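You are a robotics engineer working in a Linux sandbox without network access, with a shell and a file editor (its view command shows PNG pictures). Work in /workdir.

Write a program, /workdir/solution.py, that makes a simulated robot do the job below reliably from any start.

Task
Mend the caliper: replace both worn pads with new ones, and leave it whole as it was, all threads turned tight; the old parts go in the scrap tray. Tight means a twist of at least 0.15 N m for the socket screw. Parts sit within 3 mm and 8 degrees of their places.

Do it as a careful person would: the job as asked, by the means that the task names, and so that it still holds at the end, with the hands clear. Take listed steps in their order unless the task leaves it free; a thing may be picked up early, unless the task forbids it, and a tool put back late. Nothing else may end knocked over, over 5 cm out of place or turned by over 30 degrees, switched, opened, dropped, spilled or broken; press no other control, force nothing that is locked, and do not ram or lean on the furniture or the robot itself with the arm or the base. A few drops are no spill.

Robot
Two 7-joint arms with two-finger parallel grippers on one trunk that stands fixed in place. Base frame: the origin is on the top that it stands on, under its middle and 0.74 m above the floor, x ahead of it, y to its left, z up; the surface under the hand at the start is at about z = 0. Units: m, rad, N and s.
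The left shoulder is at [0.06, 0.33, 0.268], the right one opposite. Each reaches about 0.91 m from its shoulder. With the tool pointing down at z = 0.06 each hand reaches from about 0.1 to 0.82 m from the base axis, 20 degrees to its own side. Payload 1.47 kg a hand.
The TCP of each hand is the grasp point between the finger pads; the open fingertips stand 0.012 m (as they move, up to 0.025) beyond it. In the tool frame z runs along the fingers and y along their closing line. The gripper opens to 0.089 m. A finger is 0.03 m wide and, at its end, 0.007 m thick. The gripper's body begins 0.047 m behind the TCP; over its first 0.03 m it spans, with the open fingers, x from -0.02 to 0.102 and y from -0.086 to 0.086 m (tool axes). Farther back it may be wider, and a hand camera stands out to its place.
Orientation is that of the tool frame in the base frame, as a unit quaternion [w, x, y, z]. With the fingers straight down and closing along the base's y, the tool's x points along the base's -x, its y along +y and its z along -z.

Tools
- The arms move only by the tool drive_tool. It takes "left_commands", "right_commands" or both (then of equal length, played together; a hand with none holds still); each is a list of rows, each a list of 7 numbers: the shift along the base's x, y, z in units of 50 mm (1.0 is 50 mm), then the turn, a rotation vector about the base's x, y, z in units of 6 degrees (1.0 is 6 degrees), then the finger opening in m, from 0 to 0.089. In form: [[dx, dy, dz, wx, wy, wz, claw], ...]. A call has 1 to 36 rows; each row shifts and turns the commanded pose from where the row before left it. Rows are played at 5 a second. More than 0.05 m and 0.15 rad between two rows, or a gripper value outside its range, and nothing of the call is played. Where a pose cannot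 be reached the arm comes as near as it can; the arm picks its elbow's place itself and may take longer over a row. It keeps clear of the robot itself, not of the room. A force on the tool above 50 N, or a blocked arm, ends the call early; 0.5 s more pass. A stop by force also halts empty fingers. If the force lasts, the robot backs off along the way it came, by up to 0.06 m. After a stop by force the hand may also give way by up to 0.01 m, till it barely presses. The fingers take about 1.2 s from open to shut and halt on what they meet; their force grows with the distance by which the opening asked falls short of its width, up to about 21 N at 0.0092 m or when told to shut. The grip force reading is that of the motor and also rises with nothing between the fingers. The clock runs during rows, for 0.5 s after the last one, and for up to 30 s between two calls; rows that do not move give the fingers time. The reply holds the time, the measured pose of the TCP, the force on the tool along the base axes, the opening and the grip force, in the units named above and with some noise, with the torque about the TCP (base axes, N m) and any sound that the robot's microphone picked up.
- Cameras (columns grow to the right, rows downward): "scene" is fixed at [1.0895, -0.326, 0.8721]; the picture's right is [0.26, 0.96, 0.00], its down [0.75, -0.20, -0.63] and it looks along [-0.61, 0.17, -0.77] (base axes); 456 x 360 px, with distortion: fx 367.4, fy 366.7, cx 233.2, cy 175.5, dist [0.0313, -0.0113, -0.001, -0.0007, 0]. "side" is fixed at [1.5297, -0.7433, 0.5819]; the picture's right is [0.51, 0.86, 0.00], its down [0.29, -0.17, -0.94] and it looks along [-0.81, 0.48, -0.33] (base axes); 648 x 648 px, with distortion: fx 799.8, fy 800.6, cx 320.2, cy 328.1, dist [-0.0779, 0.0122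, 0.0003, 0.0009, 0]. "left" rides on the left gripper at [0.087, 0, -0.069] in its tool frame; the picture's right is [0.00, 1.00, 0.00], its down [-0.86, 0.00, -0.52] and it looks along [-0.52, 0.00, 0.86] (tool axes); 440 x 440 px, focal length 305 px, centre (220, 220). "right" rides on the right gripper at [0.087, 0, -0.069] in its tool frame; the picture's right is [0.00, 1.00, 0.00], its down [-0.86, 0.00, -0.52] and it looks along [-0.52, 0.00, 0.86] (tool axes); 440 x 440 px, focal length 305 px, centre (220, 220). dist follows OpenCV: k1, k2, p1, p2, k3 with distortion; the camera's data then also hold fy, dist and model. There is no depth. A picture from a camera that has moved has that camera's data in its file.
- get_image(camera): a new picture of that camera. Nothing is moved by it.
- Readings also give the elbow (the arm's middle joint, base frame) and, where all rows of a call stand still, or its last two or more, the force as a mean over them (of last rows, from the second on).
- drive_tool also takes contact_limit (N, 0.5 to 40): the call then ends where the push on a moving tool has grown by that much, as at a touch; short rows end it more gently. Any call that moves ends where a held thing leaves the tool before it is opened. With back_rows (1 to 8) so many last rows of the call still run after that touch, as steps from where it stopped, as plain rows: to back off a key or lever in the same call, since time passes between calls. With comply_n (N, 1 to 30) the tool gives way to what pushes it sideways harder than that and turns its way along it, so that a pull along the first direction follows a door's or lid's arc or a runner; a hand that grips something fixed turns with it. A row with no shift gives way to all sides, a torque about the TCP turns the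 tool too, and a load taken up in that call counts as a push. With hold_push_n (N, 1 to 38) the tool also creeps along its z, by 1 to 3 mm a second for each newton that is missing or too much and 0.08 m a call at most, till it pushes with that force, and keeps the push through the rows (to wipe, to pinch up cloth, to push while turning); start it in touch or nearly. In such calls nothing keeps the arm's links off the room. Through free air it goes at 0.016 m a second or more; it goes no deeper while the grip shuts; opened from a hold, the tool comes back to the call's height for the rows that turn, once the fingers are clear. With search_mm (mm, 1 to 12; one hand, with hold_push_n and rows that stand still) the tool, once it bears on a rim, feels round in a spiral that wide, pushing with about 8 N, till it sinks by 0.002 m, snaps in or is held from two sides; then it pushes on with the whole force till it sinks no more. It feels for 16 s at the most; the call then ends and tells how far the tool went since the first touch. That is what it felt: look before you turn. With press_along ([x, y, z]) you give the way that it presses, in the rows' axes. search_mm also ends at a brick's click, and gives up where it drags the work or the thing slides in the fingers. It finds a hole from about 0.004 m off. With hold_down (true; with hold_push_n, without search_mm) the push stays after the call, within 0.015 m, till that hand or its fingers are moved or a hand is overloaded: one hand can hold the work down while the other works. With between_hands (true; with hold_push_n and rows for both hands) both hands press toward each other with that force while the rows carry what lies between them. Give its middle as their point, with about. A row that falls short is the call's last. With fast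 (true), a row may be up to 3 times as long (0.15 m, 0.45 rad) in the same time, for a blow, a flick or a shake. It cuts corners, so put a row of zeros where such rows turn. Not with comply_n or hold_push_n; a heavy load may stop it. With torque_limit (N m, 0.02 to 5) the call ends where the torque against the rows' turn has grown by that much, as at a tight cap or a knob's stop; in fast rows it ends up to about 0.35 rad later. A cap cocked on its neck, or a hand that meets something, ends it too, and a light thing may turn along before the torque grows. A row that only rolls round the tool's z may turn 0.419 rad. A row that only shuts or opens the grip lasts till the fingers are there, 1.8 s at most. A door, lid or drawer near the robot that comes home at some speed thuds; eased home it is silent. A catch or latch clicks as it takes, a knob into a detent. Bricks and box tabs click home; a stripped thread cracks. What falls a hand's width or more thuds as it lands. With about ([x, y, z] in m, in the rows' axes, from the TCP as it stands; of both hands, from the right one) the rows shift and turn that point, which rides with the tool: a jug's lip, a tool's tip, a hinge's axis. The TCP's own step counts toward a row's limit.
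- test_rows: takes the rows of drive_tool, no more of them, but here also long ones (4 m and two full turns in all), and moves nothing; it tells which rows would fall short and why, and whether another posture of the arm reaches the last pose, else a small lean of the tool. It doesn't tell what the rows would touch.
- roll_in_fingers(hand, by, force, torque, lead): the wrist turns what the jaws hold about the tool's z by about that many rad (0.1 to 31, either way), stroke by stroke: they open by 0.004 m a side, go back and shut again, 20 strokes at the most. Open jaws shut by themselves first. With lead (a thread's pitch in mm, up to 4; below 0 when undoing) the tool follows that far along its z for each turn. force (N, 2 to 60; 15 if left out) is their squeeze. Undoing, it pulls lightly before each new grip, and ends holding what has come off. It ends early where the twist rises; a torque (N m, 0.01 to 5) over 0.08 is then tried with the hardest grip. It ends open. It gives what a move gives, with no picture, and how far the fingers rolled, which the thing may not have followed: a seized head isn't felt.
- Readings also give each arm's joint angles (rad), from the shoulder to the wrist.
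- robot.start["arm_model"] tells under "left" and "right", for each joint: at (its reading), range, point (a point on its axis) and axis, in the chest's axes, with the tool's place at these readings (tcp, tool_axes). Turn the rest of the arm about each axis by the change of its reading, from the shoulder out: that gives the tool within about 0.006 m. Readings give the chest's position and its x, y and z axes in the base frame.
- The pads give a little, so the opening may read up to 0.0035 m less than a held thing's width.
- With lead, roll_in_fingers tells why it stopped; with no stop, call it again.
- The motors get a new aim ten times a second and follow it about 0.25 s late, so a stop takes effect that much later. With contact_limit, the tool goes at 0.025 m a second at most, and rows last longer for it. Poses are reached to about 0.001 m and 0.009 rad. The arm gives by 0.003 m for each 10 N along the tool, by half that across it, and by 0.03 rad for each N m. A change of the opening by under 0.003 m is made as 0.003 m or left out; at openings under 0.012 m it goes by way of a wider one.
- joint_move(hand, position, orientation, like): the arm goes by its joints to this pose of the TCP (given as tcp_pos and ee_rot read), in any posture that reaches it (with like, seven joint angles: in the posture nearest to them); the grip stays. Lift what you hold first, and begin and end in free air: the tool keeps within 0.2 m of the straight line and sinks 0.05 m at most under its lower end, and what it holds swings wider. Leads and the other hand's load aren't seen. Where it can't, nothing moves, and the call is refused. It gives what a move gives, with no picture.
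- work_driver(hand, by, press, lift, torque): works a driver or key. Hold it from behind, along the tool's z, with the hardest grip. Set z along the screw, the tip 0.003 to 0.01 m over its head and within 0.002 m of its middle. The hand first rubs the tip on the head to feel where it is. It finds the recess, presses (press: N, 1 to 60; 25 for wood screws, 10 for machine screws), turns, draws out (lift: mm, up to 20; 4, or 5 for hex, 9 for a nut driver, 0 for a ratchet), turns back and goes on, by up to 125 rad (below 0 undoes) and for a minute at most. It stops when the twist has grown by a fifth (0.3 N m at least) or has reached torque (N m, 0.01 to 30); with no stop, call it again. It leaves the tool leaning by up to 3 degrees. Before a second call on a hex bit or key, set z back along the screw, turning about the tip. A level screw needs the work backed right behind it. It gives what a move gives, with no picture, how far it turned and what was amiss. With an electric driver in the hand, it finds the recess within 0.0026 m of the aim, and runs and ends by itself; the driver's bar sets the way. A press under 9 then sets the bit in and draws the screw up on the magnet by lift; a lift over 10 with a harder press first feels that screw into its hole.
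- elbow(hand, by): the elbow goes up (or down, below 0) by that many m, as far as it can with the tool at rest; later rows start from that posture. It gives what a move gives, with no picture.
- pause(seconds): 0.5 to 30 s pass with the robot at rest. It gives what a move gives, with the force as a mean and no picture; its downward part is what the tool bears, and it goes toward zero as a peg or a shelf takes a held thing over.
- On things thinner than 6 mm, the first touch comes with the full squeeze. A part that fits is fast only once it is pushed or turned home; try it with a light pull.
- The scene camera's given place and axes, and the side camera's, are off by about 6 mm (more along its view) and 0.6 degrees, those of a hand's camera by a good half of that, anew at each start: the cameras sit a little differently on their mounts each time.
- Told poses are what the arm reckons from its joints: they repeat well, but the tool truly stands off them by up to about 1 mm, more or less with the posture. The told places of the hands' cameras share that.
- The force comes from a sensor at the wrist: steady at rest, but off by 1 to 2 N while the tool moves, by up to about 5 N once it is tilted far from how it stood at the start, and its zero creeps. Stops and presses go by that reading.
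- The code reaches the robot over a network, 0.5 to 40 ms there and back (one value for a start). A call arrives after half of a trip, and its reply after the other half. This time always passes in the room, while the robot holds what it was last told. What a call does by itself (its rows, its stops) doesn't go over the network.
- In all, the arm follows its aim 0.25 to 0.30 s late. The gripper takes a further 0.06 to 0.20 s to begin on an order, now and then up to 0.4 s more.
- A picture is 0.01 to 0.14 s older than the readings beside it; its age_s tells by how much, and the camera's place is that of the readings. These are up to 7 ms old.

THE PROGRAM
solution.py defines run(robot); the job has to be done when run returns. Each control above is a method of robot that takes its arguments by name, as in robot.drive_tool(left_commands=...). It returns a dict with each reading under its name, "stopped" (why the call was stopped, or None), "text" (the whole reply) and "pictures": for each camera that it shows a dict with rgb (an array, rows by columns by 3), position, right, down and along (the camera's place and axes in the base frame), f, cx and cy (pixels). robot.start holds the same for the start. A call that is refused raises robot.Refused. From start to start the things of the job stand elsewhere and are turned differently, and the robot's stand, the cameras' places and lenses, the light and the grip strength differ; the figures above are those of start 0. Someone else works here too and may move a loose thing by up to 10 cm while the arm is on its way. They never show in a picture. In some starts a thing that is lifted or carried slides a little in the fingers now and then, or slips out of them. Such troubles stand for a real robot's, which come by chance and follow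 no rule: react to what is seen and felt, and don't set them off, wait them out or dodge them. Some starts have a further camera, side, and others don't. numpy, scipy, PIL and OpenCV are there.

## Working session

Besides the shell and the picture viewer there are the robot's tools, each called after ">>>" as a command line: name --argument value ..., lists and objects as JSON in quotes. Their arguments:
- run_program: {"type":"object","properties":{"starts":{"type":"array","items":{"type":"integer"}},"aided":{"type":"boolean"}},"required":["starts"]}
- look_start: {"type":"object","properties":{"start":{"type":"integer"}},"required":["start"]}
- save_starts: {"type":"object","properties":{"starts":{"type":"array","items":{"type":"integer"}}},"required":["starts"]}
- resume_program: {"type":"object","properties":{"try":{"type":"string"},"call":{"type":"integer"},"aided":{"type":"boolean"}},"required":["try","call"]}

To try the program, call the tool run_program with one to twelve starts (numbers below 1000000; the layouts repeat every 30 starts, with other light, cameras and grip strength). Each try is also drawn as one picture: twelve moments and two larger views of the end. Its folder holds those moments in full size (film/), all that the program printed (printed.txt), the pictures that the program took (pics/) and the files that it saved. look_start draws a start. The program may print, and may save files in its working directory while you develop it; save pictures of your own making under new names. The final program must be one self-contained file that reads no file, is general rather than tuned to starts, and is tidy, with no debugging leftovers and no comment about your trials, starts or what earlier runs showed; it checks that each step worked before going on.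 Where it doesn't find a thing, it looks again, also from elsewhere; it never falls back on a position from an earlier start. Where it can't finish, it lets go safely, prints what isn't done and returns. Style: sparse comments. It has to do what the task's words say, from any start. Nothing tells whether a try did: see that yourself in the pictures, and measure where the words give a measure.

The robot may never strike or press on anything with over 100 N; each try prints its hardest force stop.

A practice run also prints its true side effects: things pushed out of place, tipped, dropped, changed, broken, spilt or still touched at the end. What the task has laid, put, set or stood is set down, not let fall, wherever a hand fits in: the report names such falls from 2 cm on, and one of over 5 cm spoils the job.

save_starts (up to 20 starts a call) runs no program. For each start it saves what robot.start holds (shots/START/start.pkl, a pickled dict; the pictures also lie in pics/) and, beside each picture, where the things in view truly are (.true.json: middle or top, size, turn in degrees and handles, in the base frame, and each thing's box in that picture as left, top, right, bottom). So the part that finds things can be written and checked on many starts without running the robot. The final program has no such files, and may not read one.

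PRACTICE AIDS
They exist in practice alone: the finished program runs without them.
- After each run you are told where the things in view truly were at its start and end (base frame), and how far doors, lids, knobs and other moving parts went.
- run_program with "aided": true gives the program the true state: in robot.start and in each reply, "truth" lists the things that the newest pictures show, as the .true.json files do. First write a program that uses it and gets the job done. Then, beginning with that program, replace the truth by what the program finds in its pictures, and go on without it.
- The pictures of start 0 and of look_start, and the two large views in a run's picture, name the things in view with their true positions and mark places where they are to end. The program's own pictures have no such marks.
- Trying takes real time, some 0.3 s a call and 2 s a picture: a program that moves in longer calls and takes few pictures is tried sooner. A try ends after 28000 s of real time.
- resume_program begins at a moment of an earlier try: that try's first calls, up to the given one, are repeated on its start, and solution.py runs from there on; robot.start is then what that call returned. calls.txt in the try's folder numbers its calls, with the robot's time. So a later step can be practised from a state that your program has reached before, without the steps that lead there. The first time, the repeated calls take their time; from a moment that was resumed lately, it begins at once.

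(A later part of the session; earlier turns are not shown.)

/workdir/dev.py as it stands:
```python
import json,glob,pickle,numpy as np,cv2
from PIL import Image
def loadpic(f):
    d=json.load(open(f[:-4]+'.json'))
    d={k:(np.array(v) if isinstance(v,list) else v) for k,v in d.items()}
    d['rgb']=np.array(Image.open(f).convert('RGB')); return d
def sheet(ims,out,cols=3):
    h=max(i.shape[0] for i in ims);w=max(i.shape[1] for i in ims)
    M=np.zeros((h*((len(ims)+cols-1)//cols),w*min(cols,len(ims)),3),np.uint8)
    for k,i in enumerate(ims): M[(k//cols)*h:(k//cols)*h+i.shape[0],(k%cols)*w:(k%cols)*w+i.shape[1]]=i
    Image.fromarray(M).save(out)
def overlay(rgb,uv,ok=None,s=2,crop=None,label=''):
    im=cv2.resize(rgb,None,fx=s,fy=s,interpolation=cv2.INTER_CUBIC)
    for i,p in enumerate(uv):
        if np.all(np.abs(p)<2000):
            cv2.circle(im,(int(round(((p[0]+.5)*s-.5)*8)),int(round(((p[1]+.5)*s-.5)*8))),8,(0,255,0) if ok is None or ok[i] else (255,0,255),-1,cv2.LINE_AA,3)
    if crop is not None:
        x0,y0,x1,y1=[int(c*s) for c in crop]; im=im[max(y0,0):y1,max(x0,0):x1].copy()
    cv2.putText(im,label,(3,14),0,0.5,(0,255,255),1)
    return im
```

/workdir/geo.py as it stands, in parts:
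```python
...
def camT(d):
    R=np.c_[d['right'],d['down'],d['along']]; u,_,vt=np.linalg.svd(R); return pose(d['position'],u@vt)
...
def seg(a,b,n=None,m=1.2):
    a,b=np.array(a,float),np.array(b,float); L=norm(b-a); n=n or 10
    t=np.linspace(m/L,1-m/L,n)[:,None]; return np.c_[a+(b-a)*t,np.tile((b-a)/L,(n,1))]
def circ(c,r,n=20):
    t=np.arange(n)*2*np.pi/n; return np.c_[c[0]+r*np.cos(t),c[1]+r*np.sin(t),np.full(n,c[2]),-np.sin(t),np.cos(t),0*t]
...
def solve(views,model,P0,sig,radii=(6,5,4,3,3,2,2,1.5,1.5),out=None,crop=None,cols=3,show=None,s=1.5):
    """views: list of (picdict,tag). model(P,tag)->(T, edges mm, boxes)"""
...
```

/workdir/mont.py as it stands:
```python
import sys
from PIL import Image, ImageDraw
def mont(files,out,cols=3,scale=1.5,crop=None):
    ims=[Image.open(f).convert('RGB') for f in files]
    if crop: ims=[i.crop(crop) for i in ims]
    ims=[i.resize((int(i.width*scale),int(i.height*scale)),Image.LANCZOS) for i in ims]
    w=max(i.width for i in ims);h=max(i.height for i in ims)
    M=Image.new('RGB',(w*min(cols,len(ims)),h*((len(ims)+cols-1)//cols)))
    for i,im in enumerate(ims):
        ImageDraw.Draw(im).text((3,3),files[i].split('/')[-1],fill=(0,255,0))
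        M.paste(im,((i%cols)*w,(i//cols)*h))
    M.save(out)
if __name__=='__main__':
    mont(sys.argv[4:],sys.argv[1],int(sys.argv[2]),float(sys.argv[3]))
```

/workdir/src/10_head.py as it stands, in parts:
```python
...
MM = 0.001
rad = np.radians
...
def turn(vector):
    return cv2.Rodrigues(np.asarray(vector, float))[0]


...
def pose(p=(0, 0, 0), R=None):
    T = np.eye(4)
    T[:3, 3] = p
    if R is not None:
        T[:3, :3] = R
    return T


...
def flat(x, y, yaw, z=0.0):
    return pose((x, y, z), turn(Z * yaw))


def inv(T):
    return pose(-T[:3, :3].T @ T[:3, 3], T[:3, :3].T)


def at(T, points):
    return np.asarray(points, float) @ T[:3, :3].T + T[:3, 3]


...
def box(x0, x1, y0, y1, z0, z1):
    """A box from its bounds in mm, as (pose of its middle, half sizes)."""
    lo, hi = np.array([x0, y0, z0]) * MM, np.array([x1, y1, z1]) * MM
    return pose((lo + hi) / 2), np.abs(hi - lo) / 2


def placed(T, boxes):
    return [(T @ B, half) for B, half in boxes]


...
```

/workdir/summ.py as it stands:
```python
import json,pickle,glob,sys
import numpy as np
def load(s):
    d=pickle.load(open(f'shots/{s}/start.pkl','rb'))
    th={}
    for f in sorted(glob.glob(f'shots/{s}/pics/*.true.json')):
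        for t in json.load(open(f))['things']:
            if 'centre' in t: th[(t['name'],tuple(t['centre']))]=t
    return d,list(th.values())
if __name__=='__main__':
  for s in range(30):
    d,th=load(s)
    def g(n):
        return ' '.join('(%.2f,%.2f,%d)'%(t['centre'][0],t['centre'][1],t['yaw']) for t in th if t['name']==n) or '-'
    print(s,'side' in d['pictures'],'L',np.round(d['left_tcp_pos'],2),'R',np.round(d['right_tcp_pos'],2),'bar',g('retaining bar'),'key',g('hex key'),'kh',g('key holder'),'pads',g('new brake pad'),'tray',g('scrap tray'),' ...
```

View /workdir/v/m.png

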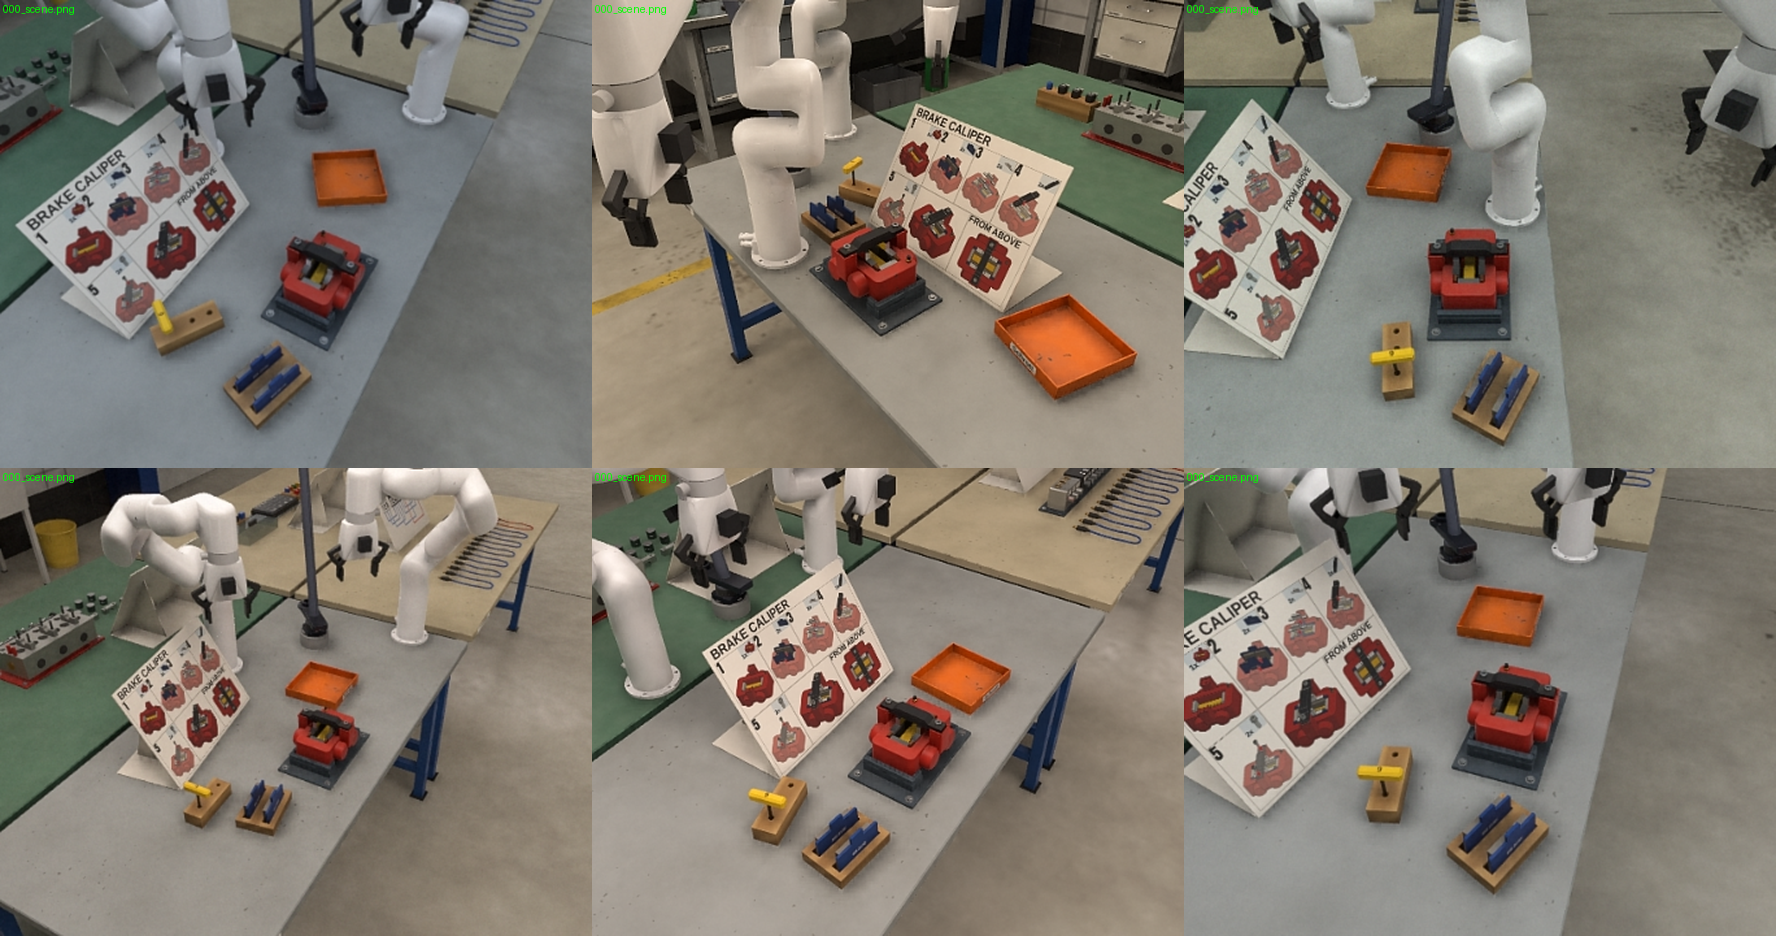

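```bash
cd /workdir; python3 mont.py v/m.png 3 1.4 runs/003_start0/pics/{019,021,023,026}_right.png runs/010_start0/pics/{153,157}_right.png; ls runs/004_start0/pics runs/006_start0/pics runs/005_start0/pics | grep png | tr '\n' ' '
```

```text
000_left.png 000_right.png 000_scene.png 000_side.png 005_right.png 007_right.png 009_right.png 012_right.png 014_right.png 016_right.png 000_left.png 000_right.png 000_scene.png 000_side.png 027_right.png 038_right.png 052_right.png 059_right.png 062_right.png 065_right.png 000_left.png 000_right.png 000_scene.png 000_side.png 006_right.png 011_right.png 016_right.png 019_right.png 022_right.png 025_right.png 028_right.png 
```

View /workdir/v/m.png

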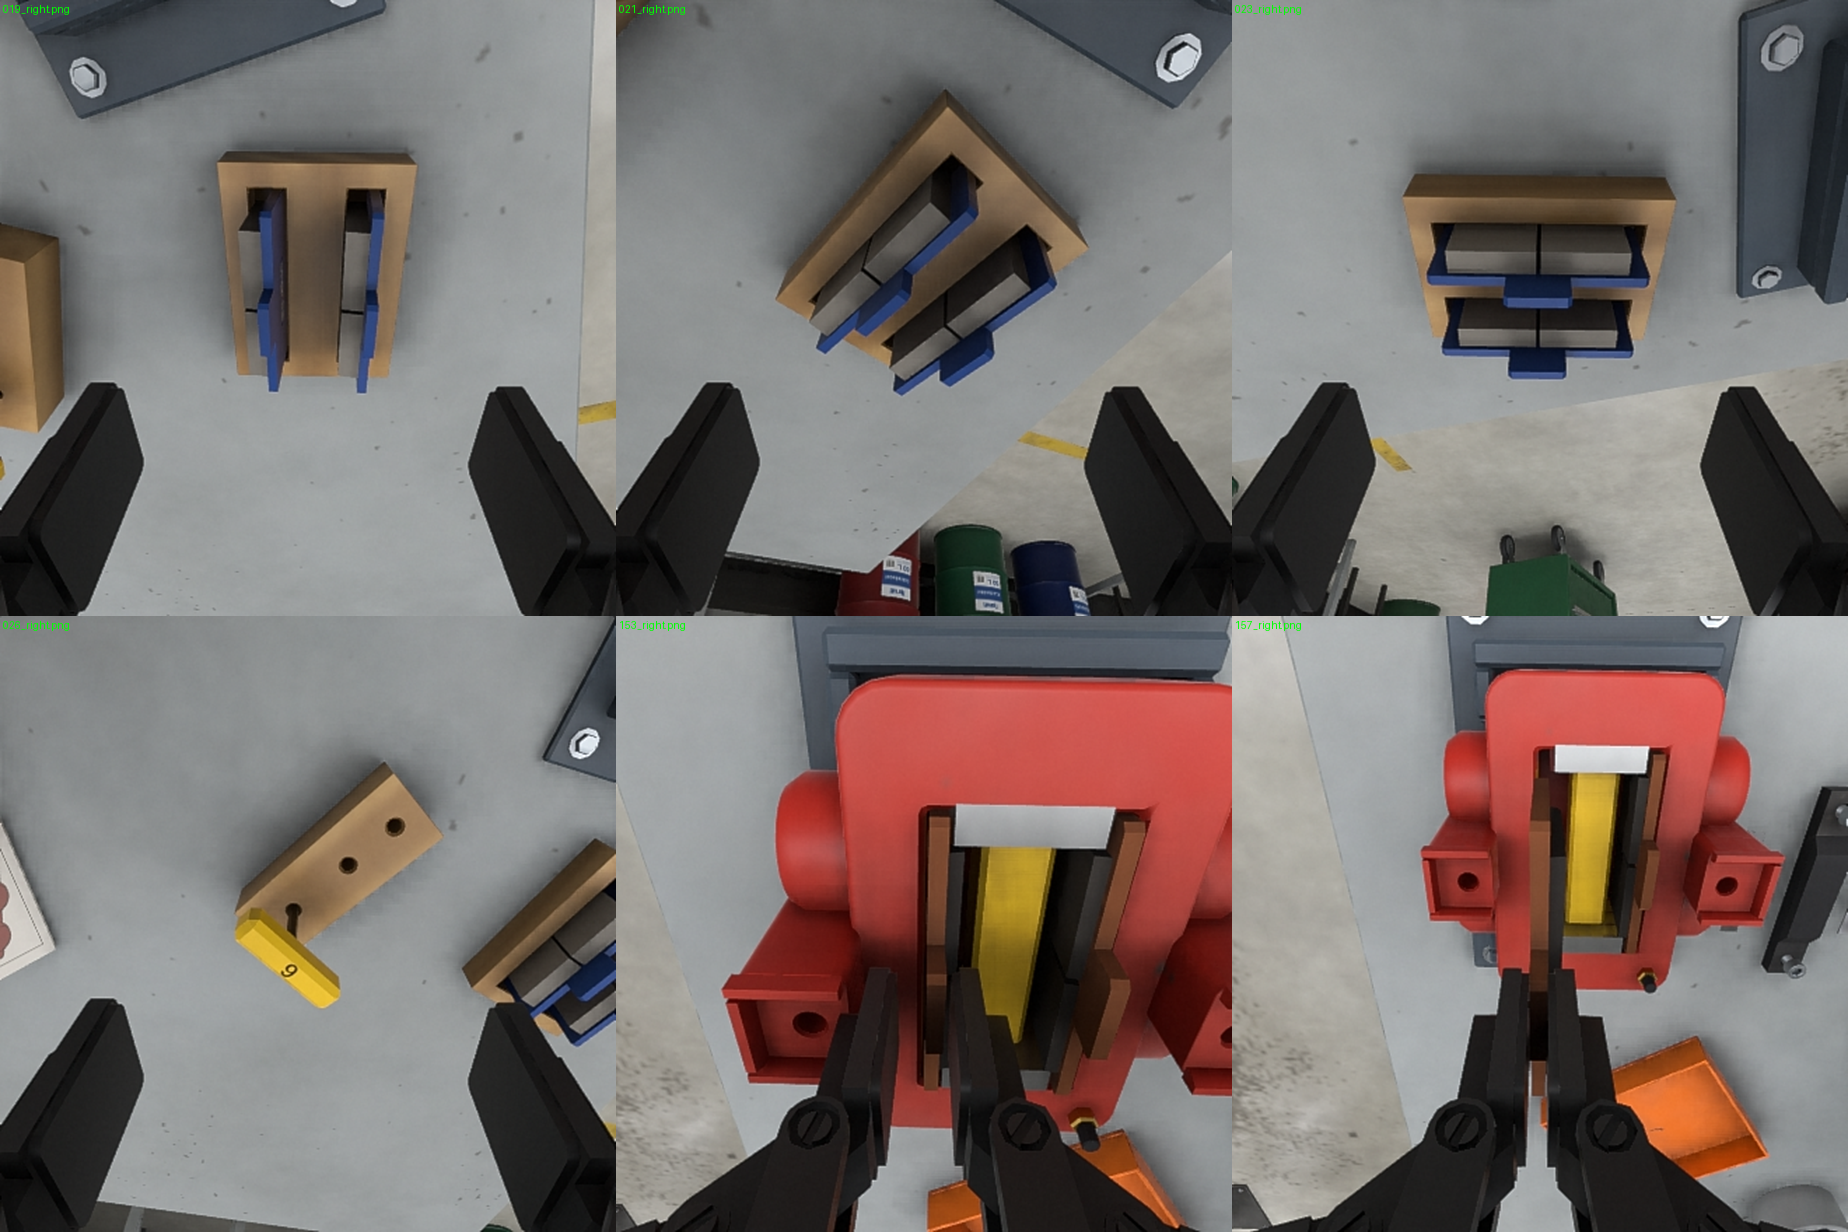

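```bash
cd /workdir; python3 mont.py v/m.png 3 1.4 runs/006_start0/pics/{006,011,016,019,022,025}_right.png; cat > g2.py <<'E'
from geo import *
PC=pickle.load(open('P0.pkl','rb'))
def rect(x0,x1,y0,y1,z,n=(10,10),m=1.2):
    return [seg((x0,y0,z),(x1,y0,z),n[0],m),seg((x0,y1,z),(x1,y1,z),n[0],m),seg((x0,y0,z),(x0,y1,z),n[1],m),seg((x1,y0,z),(x1,y1,z),n[1],m)]
def padm(g):
    # origin: bottom of plate's mid-plane, lining toward +y
    E=rect(-g.tabu,g.tabu,-g.pt,g.pt,68,(10,3),1.5)
    for t in (1,-1):
        E+=rect(t*18,t*g.pu,-g.pt,g.pt,g.pz,(10,3),1.5)[:2]
        E+=[seg((t*g.pu,s*g.pt,20),(t*g.pu,s*g.pt,50),10) for s in (1,-1)]
        E+=[seg((t*g.tabu,s*g.pt,54),(t*g.tabu,s*g.pt,66),5) for s in (1,-1)]
        E+=[seg((t*2,g.lt,g.lz),(t*g.lu,g.lt,g.lz)),seg((t*g.lu,g.pt,g.lz),(t*g.lu,g.lt,g.lz),4),seg((t*2,g.pt,g.lz),(t*g.lu,g.pt,g.lz)),seg((t*g.lu,g.lt,20),(t*g.lu,g.lt,g.lz))]
    B=[box(-52,52,-2.5,2.5,0,52),box(-15,15,-2.5,2.5,0,68),box(-41,41,0,13,3,48)]
    return np.vstack(E),B
def model(P,tag):
    g=type('g',(),P)
    E=rect(-g.ru,g.ru,-g.rv,g.rv,g.rz,(20,20))+rect(-g.ru,g.ru,-g.rv,g.rv,0,(20,20))
    B=[box(-65,65,-47,47,0,25.5)]
    for s in (1,-1):
        E+=rect(-g.su,g.su,s*g.sc-g.sw,s*g.sc+g.sw,g.rz,(20,6))
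        T=pose(np.array([P['px%d'%s],P['py%d'%s],g.pz0])*MM,turn(X*P['pl%d'%s]*MM)@turn(Z*P['pa%d'%s]*MM))
        e,b=padm(g); E.append(np.c_[at(T,e[:,:3]*MM)/MM,e[:,3:]@T[:3,:3].T]); B+=placed(T,b)
    return flat(0.7405+g.x*MM,-0.3015+g.y*MM,rad(118)+g.a*MM),np.vstack(E),B
P0=dict(x=0,y=0,a=0,ru=66,rv=48,rz=26,su=54,sc=24,sw=10,pz0=5,tabu=15,pt=2.5,pu=52,pz=52,lt=13.5,lu=42,lz=49,
  **{'px1':0,'px-1':0,'py1':24-5.5+2,'py-1':-24-5.5+2,'pl1':70,'pl-1':70,'pa1':0,'pa-1':0},**{'c%d'%k:PC['c%d'%k] for k in range(6)})
V=[(loadpic('runs/003_start0/pics/%03d_right.png'%k),'') for k in (19,21,23,26)]
P=solve(V,model,P0,{'*':0,'x':3,'y':3,'a':20},radii=(9,8,7,6,5,4,3))
for i in range(len(V)):
    for k in range(6): P['v%d_%d'%(i,k)]=0
sig={'*':1.5,'x':2,'y':2,'a':5,'pl1':20,'pl-1':20,'pa1':10,'pa-1':10,**{'c%d'%k:0 for k in range(6)},**{'v%d_%d'%(i,k):(0.3 if k<3 else 1) for i in range(len(V)) for k in range(6)}}
P=solve(V,model,P,sig,radii=(4,4,3,3,2,2,2,1.5,1.5),out='v/a.png',show=(0,1,2),crop=(100,50,350,300),s=2.6)
E
python3 g2.py
```

```text
x=0.17(0.02) y=0.21(0.02) a=-4.52(0.49)
x=2.20(0.23) y=1.19(0.20) a=3.59(0.78) ru=66.24(0.08) rv=47.98(0.07) rz=25.55(0.13) su=54.36(0.08) sc=24.68(0.05) sw=9.59(0.05) pz0=6.74(0.17) tabu=15.46(0.07) pt=2.71(0.05) pu=52.04(0.08) pz=48.47(0.13) lt=15.82(0.07) lu=42.20(0.06) lz=45.80(0.13) px1=-0.01(0.07) px-1=0.03(0.07) py1=21.66(0.18) py-1=-27.75(0.22) pl1=48.31(3.33) pl-1=32.92(4.29) pa1=-26.60(1.31) pa-1=2.24(1.38)
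```

View /workdir/v/a.png

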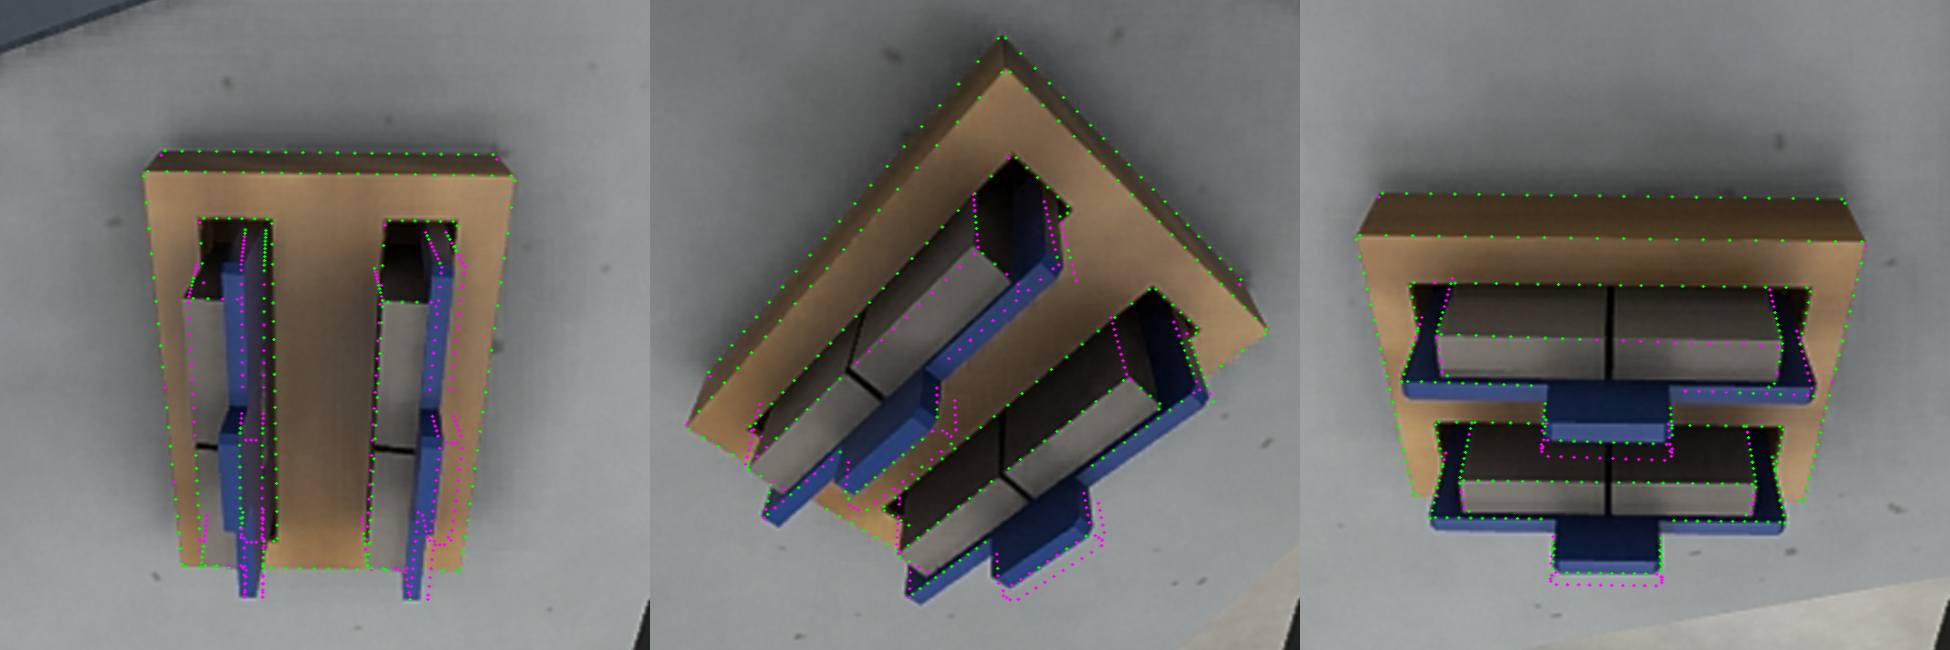

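View /workdir/v/m.png

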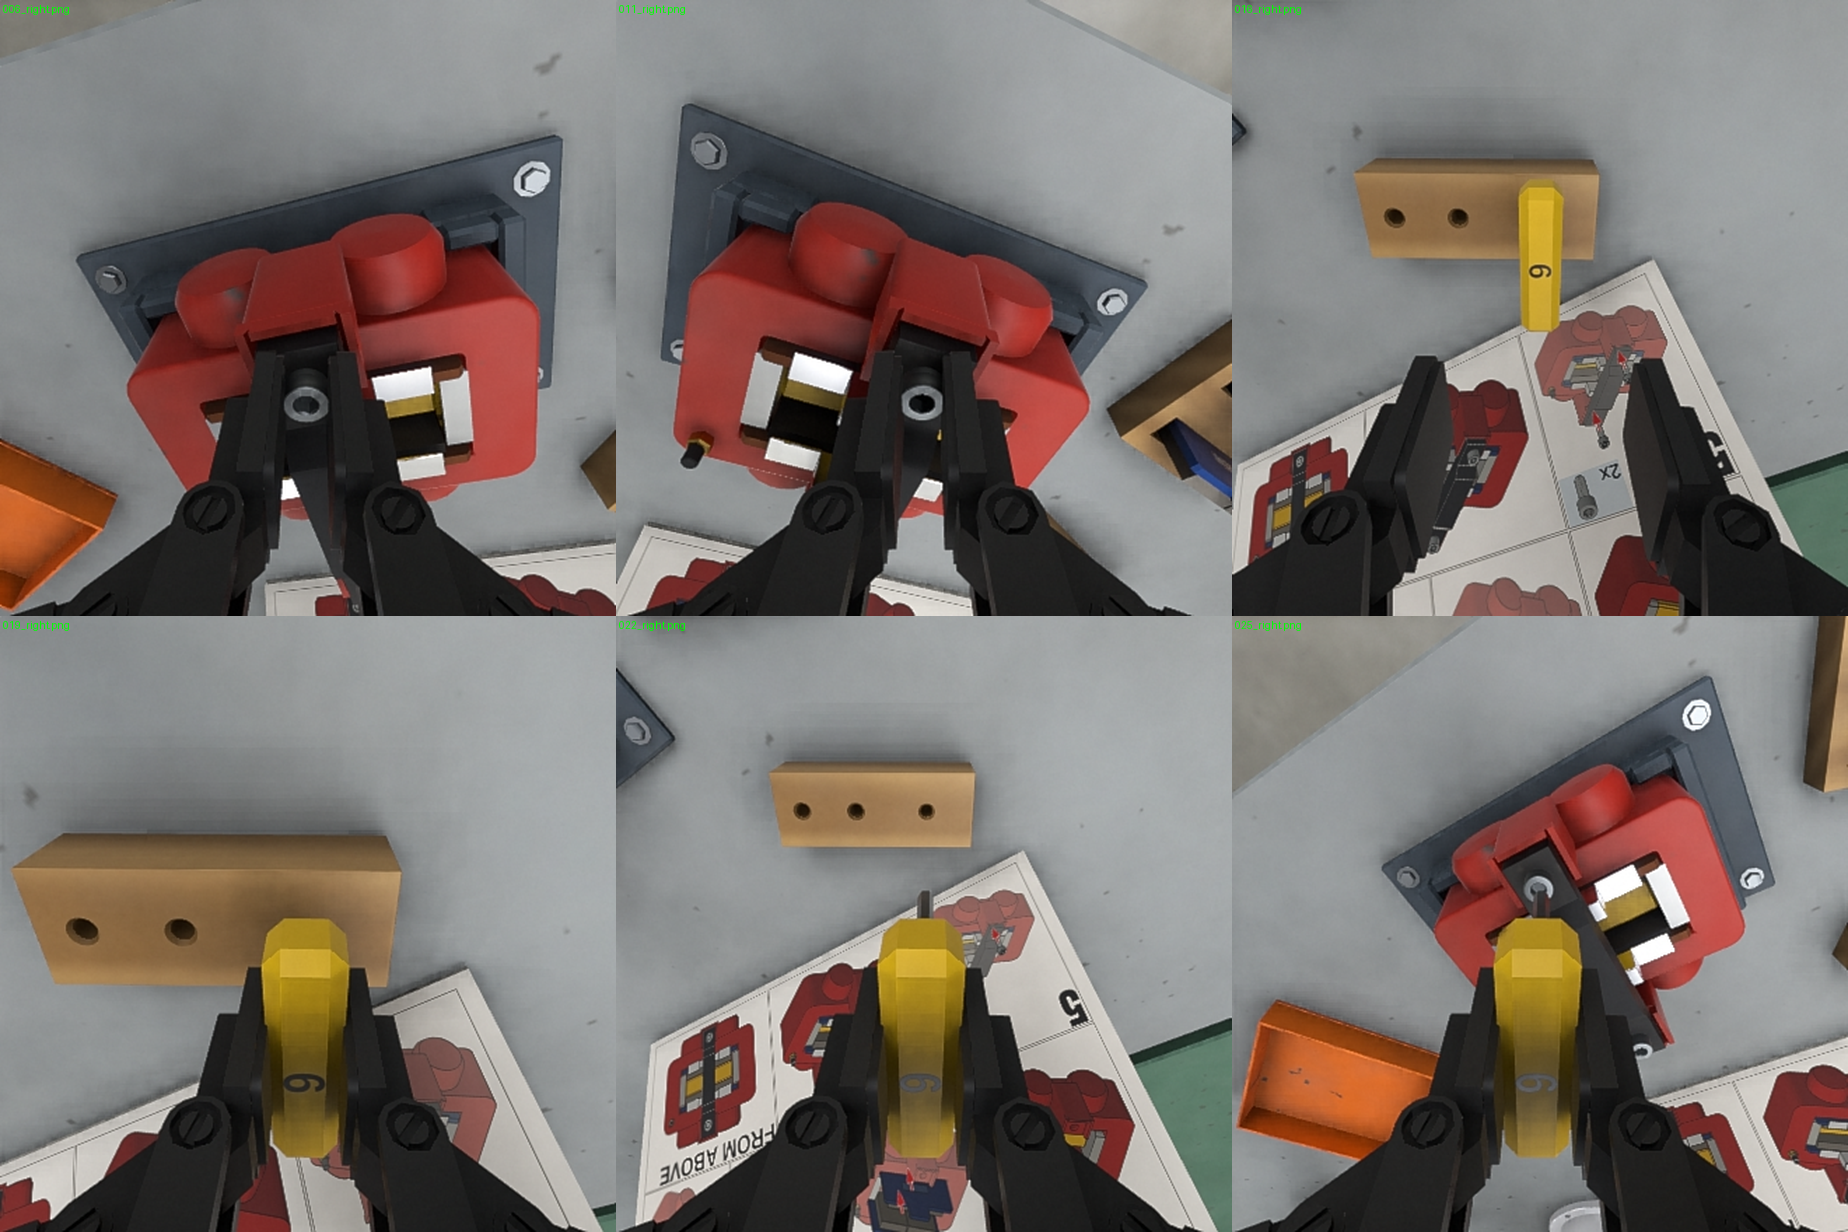

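```bash
cd /workdir; sed -i "s/'py1':24-5.5+2,'py-1':-24-5.5+2,'pl1':70,'pl-1':70/'py1':17.5,'py-1':-30.5,'pl1':-70,'pl-1':-70/; s/pz0=5,/pz0=6,/; s/flat(0.7405+g.x\*MM,-0.3015+g.y/flat(0.7427+g.x*MM,-0.3003+g.y/" g2.py; python3 g2.py; cat > g3.py <<'E'
from geo import *
PC=pickle.load(open('P0.pkl','rb'))
def rect(x0,x1,y0,y1,z,n=(10,10),m=1.2):
    return [seg((x0,y0,z),(x1,y0,z),n[0],m),seg((x0,y1,z),(x1,y1,z),n[0],m),seg((x0,y0,z),(x0,y1,z),n[1],m),seg((x1,y0,z),(x1,y1,z),n[1],m)]
def model(P,tag):
    g=type('g',(),P)
    E=rect(-g.ru,g.ru,-g.rv,g.rv,g.rz,(20,10))+rect(-g.ru,g.ru,-g.rv,g.rv,0,(20,10))
    B=[box(-65.5,65.5,-24.5,24.5,0,35.5)]
    E+=[circ((g.h0,0,g.rz),g.r0,12),circ((g.h1,0,g.rz),g.r1,12),circ((g.h2,0,g.rz),g.r1,12)]
    if tag:
        x=g.kx;y=g.ky
        for s in (1,-1):
            E+=[seg((x+s*g.tw,y-g.tl,g.tz),(x+s*g.tw,y+g.tl,g.tz),14),seg((x+s*g.w,y-g.tl,g.wz),(x+s*g.w,y+g.tl,g.wz),14),seg((x+s*g.w,y-g.tl,g.wz2),(x+s*g.w,y+g.tl,g.wz2),14)]
            E+=[seg((x-4,y+s*g.tl,g.tz),(x+4,y+s*g.tl,g.tz),5),seg((x-4,y+s*g.l,g.wz),(x+4,y+s*g.l,g.wz),5),seg((x-4,y+s*g.l,g.wz2),(x+4,y+s*g.l,g.wz2),5)]
        B+=[box(x-9,x+9,y-35,y+35,88,96),box(x-4,x+4,y-31,y+31,83,101)]
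    return flat(0.591+g.x*MM,-0.427+g.y*MM,rad(103)+g.a*MM),np.vstack(E),B
P0=dict(x=0,y=0,a=0,ru=66,rv=25,rz=36,h0=-35,h1=11,h2=46,r0=4.5,r1=5,kx=-35,ky=0,tw=4.5,tl=31,tz=101,w=9,wz=96,wz2=88,l=35,**{'c%d'%k:PC['c%d'%k] for k in range(6)})
V=[(loadpic('runs/003_start0/pics/026_right.png'),'k'),(loadpic('runs/006_start0/pics/016_right.png'),'k'),(loadpic('runs/006_start0/pics/022_right.png'),'')]
P=solve(V,model,P0,{'*':0,'x':3,'y':3,'a':20},radii=(9,8,7,6,5,4,3))
for i in range(len(V)):
    for k in range(6): P['v%d_%d'%(i,k)]=0
sig={'*':1.5,'x':2,'y':2,'a':5,'tz':.3,**{'c%d'%k:0 for k in range(6)},**{'v%d_%d'%(i,k):(0.3 if k<3 else 1) for i in range(len(V)) for k in range(6)}}
P=solve(V,model,P,sig,radii=(4,4,3,3,2,2,2,1.5,1.5),out='v/b.png',crop=(70,70,330,300),s=2.5)
E
python3 g3.py; python3 -c "
from dev import *
sheet([np.array(Image.open(f)) for f in ('v/a.png','v/b.png')],'v/c.png',1)"
```

```text
x=-0.54(0.02) y=-0.09(0.02) a=4.74(0.36)
x=0.02(0.23) y=0.07(0.19) a=3.64(0.77) ru=66.18(0.08) rv=48.22(0.07) rz=25.60(0.13) su=54.30(0.07) sc=24.67(0.04) sw=9.91(0.05) pz0=5.72(0.14) tabu=14.99(0.05) pt=2.53(0.02) pu=51.96(0.07) pz=51.78(0.08) lt=14.07(0.05) lu=42.33(0.06) lz=48.88(0.09) px1=0.20(0.06) px-1=0.14(0.06) py1=18.46(0.12) py-1=-31.01(0.14) pl1=-72.57(2.13) pl-1=-77.63(2.43) pa1=1.27(0.85) pa-1=2.22(0.94)
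x=0.62(0.03) y=-0.22(0.03) a=6.51(0.71)
x=0.64(0.23) y=-0.31(0.24) a=7.01(0.96) ru=65.78(0.09) rv=24.90(0.06) rz=35.63(0.25) h0=-35.14(0.18) h1=11.41(0.16) h2=47.17(0.15) r0=5.14(0.12) r1=4.86(0.07) kx=-35.00(0.10) ky=0.15(0.09) tw=5.18(0.06) tl=31.40(0.10) tz=101.47(0.20) w=9.10(0.05) wz=96.42(0.22) wz2=85.51(0.31) l=35.08(0.09)
```

View /workdir/v/c.png

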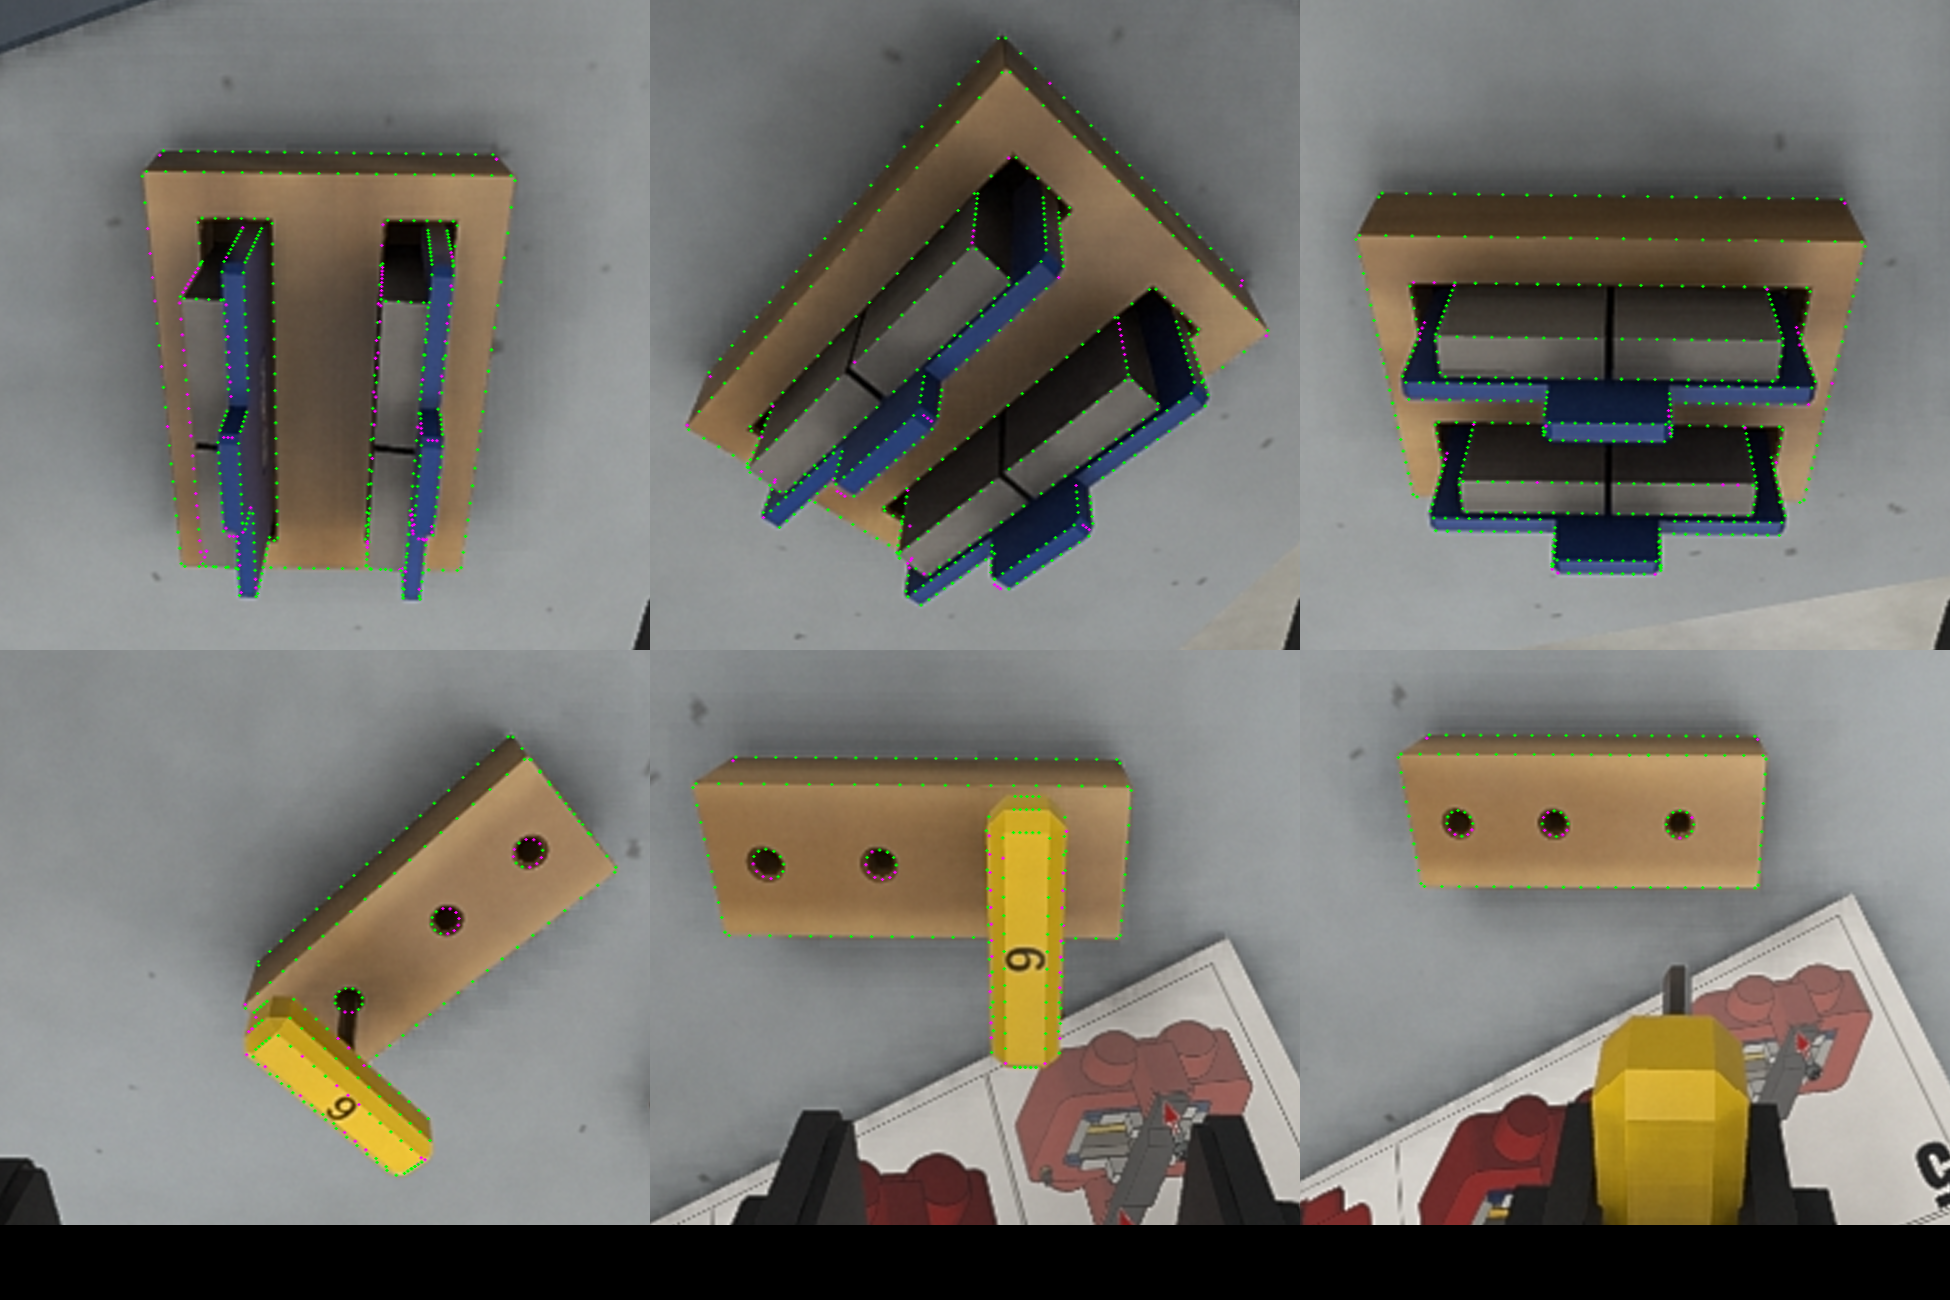

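```bash
cd /workdir; cat > g4.py <<'E'
from geo import *
from summ import load
def gproj(d,P):
    q=at(inv(camT(d)),P); x=q[:,:2]/q[:,2:]
    if 'dist' in d:
        k1,k2,p1,p2,k3=d['dist']; r2=(x**2).sum(1,keepdims=True); x=x*(1+k1*r2+k2*r2**2)
    return x*[d['f'],d.get('fy',d['f'])]+[d['cx']-.5,d['cy']-.5]
def line(a,b,n=25): return np.linspace(a,b,n)
ims=[]
for s,cam in ((0,'scene'),(0,'side'),(1,'scene'),(14,'side'),(4,'scene'),(1,'side')):
    d,th=load(s); p=d['pictures'][cam]; pts=[]
    for t in th:
        if t['name']=='leaflet':
            print(t)
            T=flat(*t['centre'][:2],rad(t['yaw']))
            c=np.array([(-210,-96,0),(210,-96,0),(210,38,265),(-210,38,265)])*MM
            for i in range(4): pts.append(at(T,line(c[i],c[(i+1)%4])))
            pts.append(at(T,line((-.21,.096,0),(.21,.096,0))))
        if t['name']=='scrap tray':
            T=flat(*t['centre'][:2],rad(t['yaw']))
            c=np.array([(-85,-85,30),(85,-85,30),(85,85,30),(-85,85,30)])*MM
            for i in range(4): pts.append(at(T,line(c[i],c[(i+1)%4],10)))
    pts.append(line((0,0,0),(0,0,.6)))
    for y in (.33,-.33): pts.append(circ((.06,y,0),.063)[:,:3])
    ims.append(overlay(p['rgb'],gproj(p,np.vstack(pts)),s=650/p['rgb'].shape[1]))
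sheet(ims,'v/a.png',3)
E
python3 g4.py
```

```text
{'name': 'leaflet', 'centre': [0.364, -0.46, 0.133], 'size': [0.42, 0.193, 0.265], 'yaw': 134.0, 'tilt': 0, 'foot_top_z': [0.0, 0.265], 'box': [-12, 237, 212, 505]}
{'name': 'leaflet', 'centre': [0.364, -0.46, 0.133], 'size': [0.42, 0.193, 0.265], 'yaw': 134.0, 'tilt': 0, 'foot_top_z': [0.0, 0.265], 'box': [-12, 237, 212, 505]}
{'name': 'leaflet', 'centre': [0.455, -0.269, 0.133], 'size': [0.42, 0.193, 0.265], 'yaw': -44.0, 'tilt': 0, 'foot_top_z': [0.0, 0.265], 'box': [250, 235, 425, 400]}
{'name': 'leaflet', 'centre': [0.42, -0.195, 0.133], 'size': [0.42, 0.193, 0.265], 'yaw': 90.0, 'tilt': 0, 'foot_top_z': [0.0, 0.265], 'box': [357, 189, 599, 440]}
{'name': 'leaflet', 'centre': [0.302, 0.542, 0.133], 'size': [0.42, 0.193, 0.265], 'yaw': 26.0, 'tilt': 0, 'foot_top_z': [0.0, 0.265], 'box': [382, 201, 574, 387]}
{'name': 'leaflet', 'centre': [0.455, -0.269, 0.133], 'size': [0.42, 0.193, 0.265], 'yaw': -44.0, 'tilt': 0, 'foot_top_z': [0.0, 0.265], 'box': [250, 235, 425, 400]}
```

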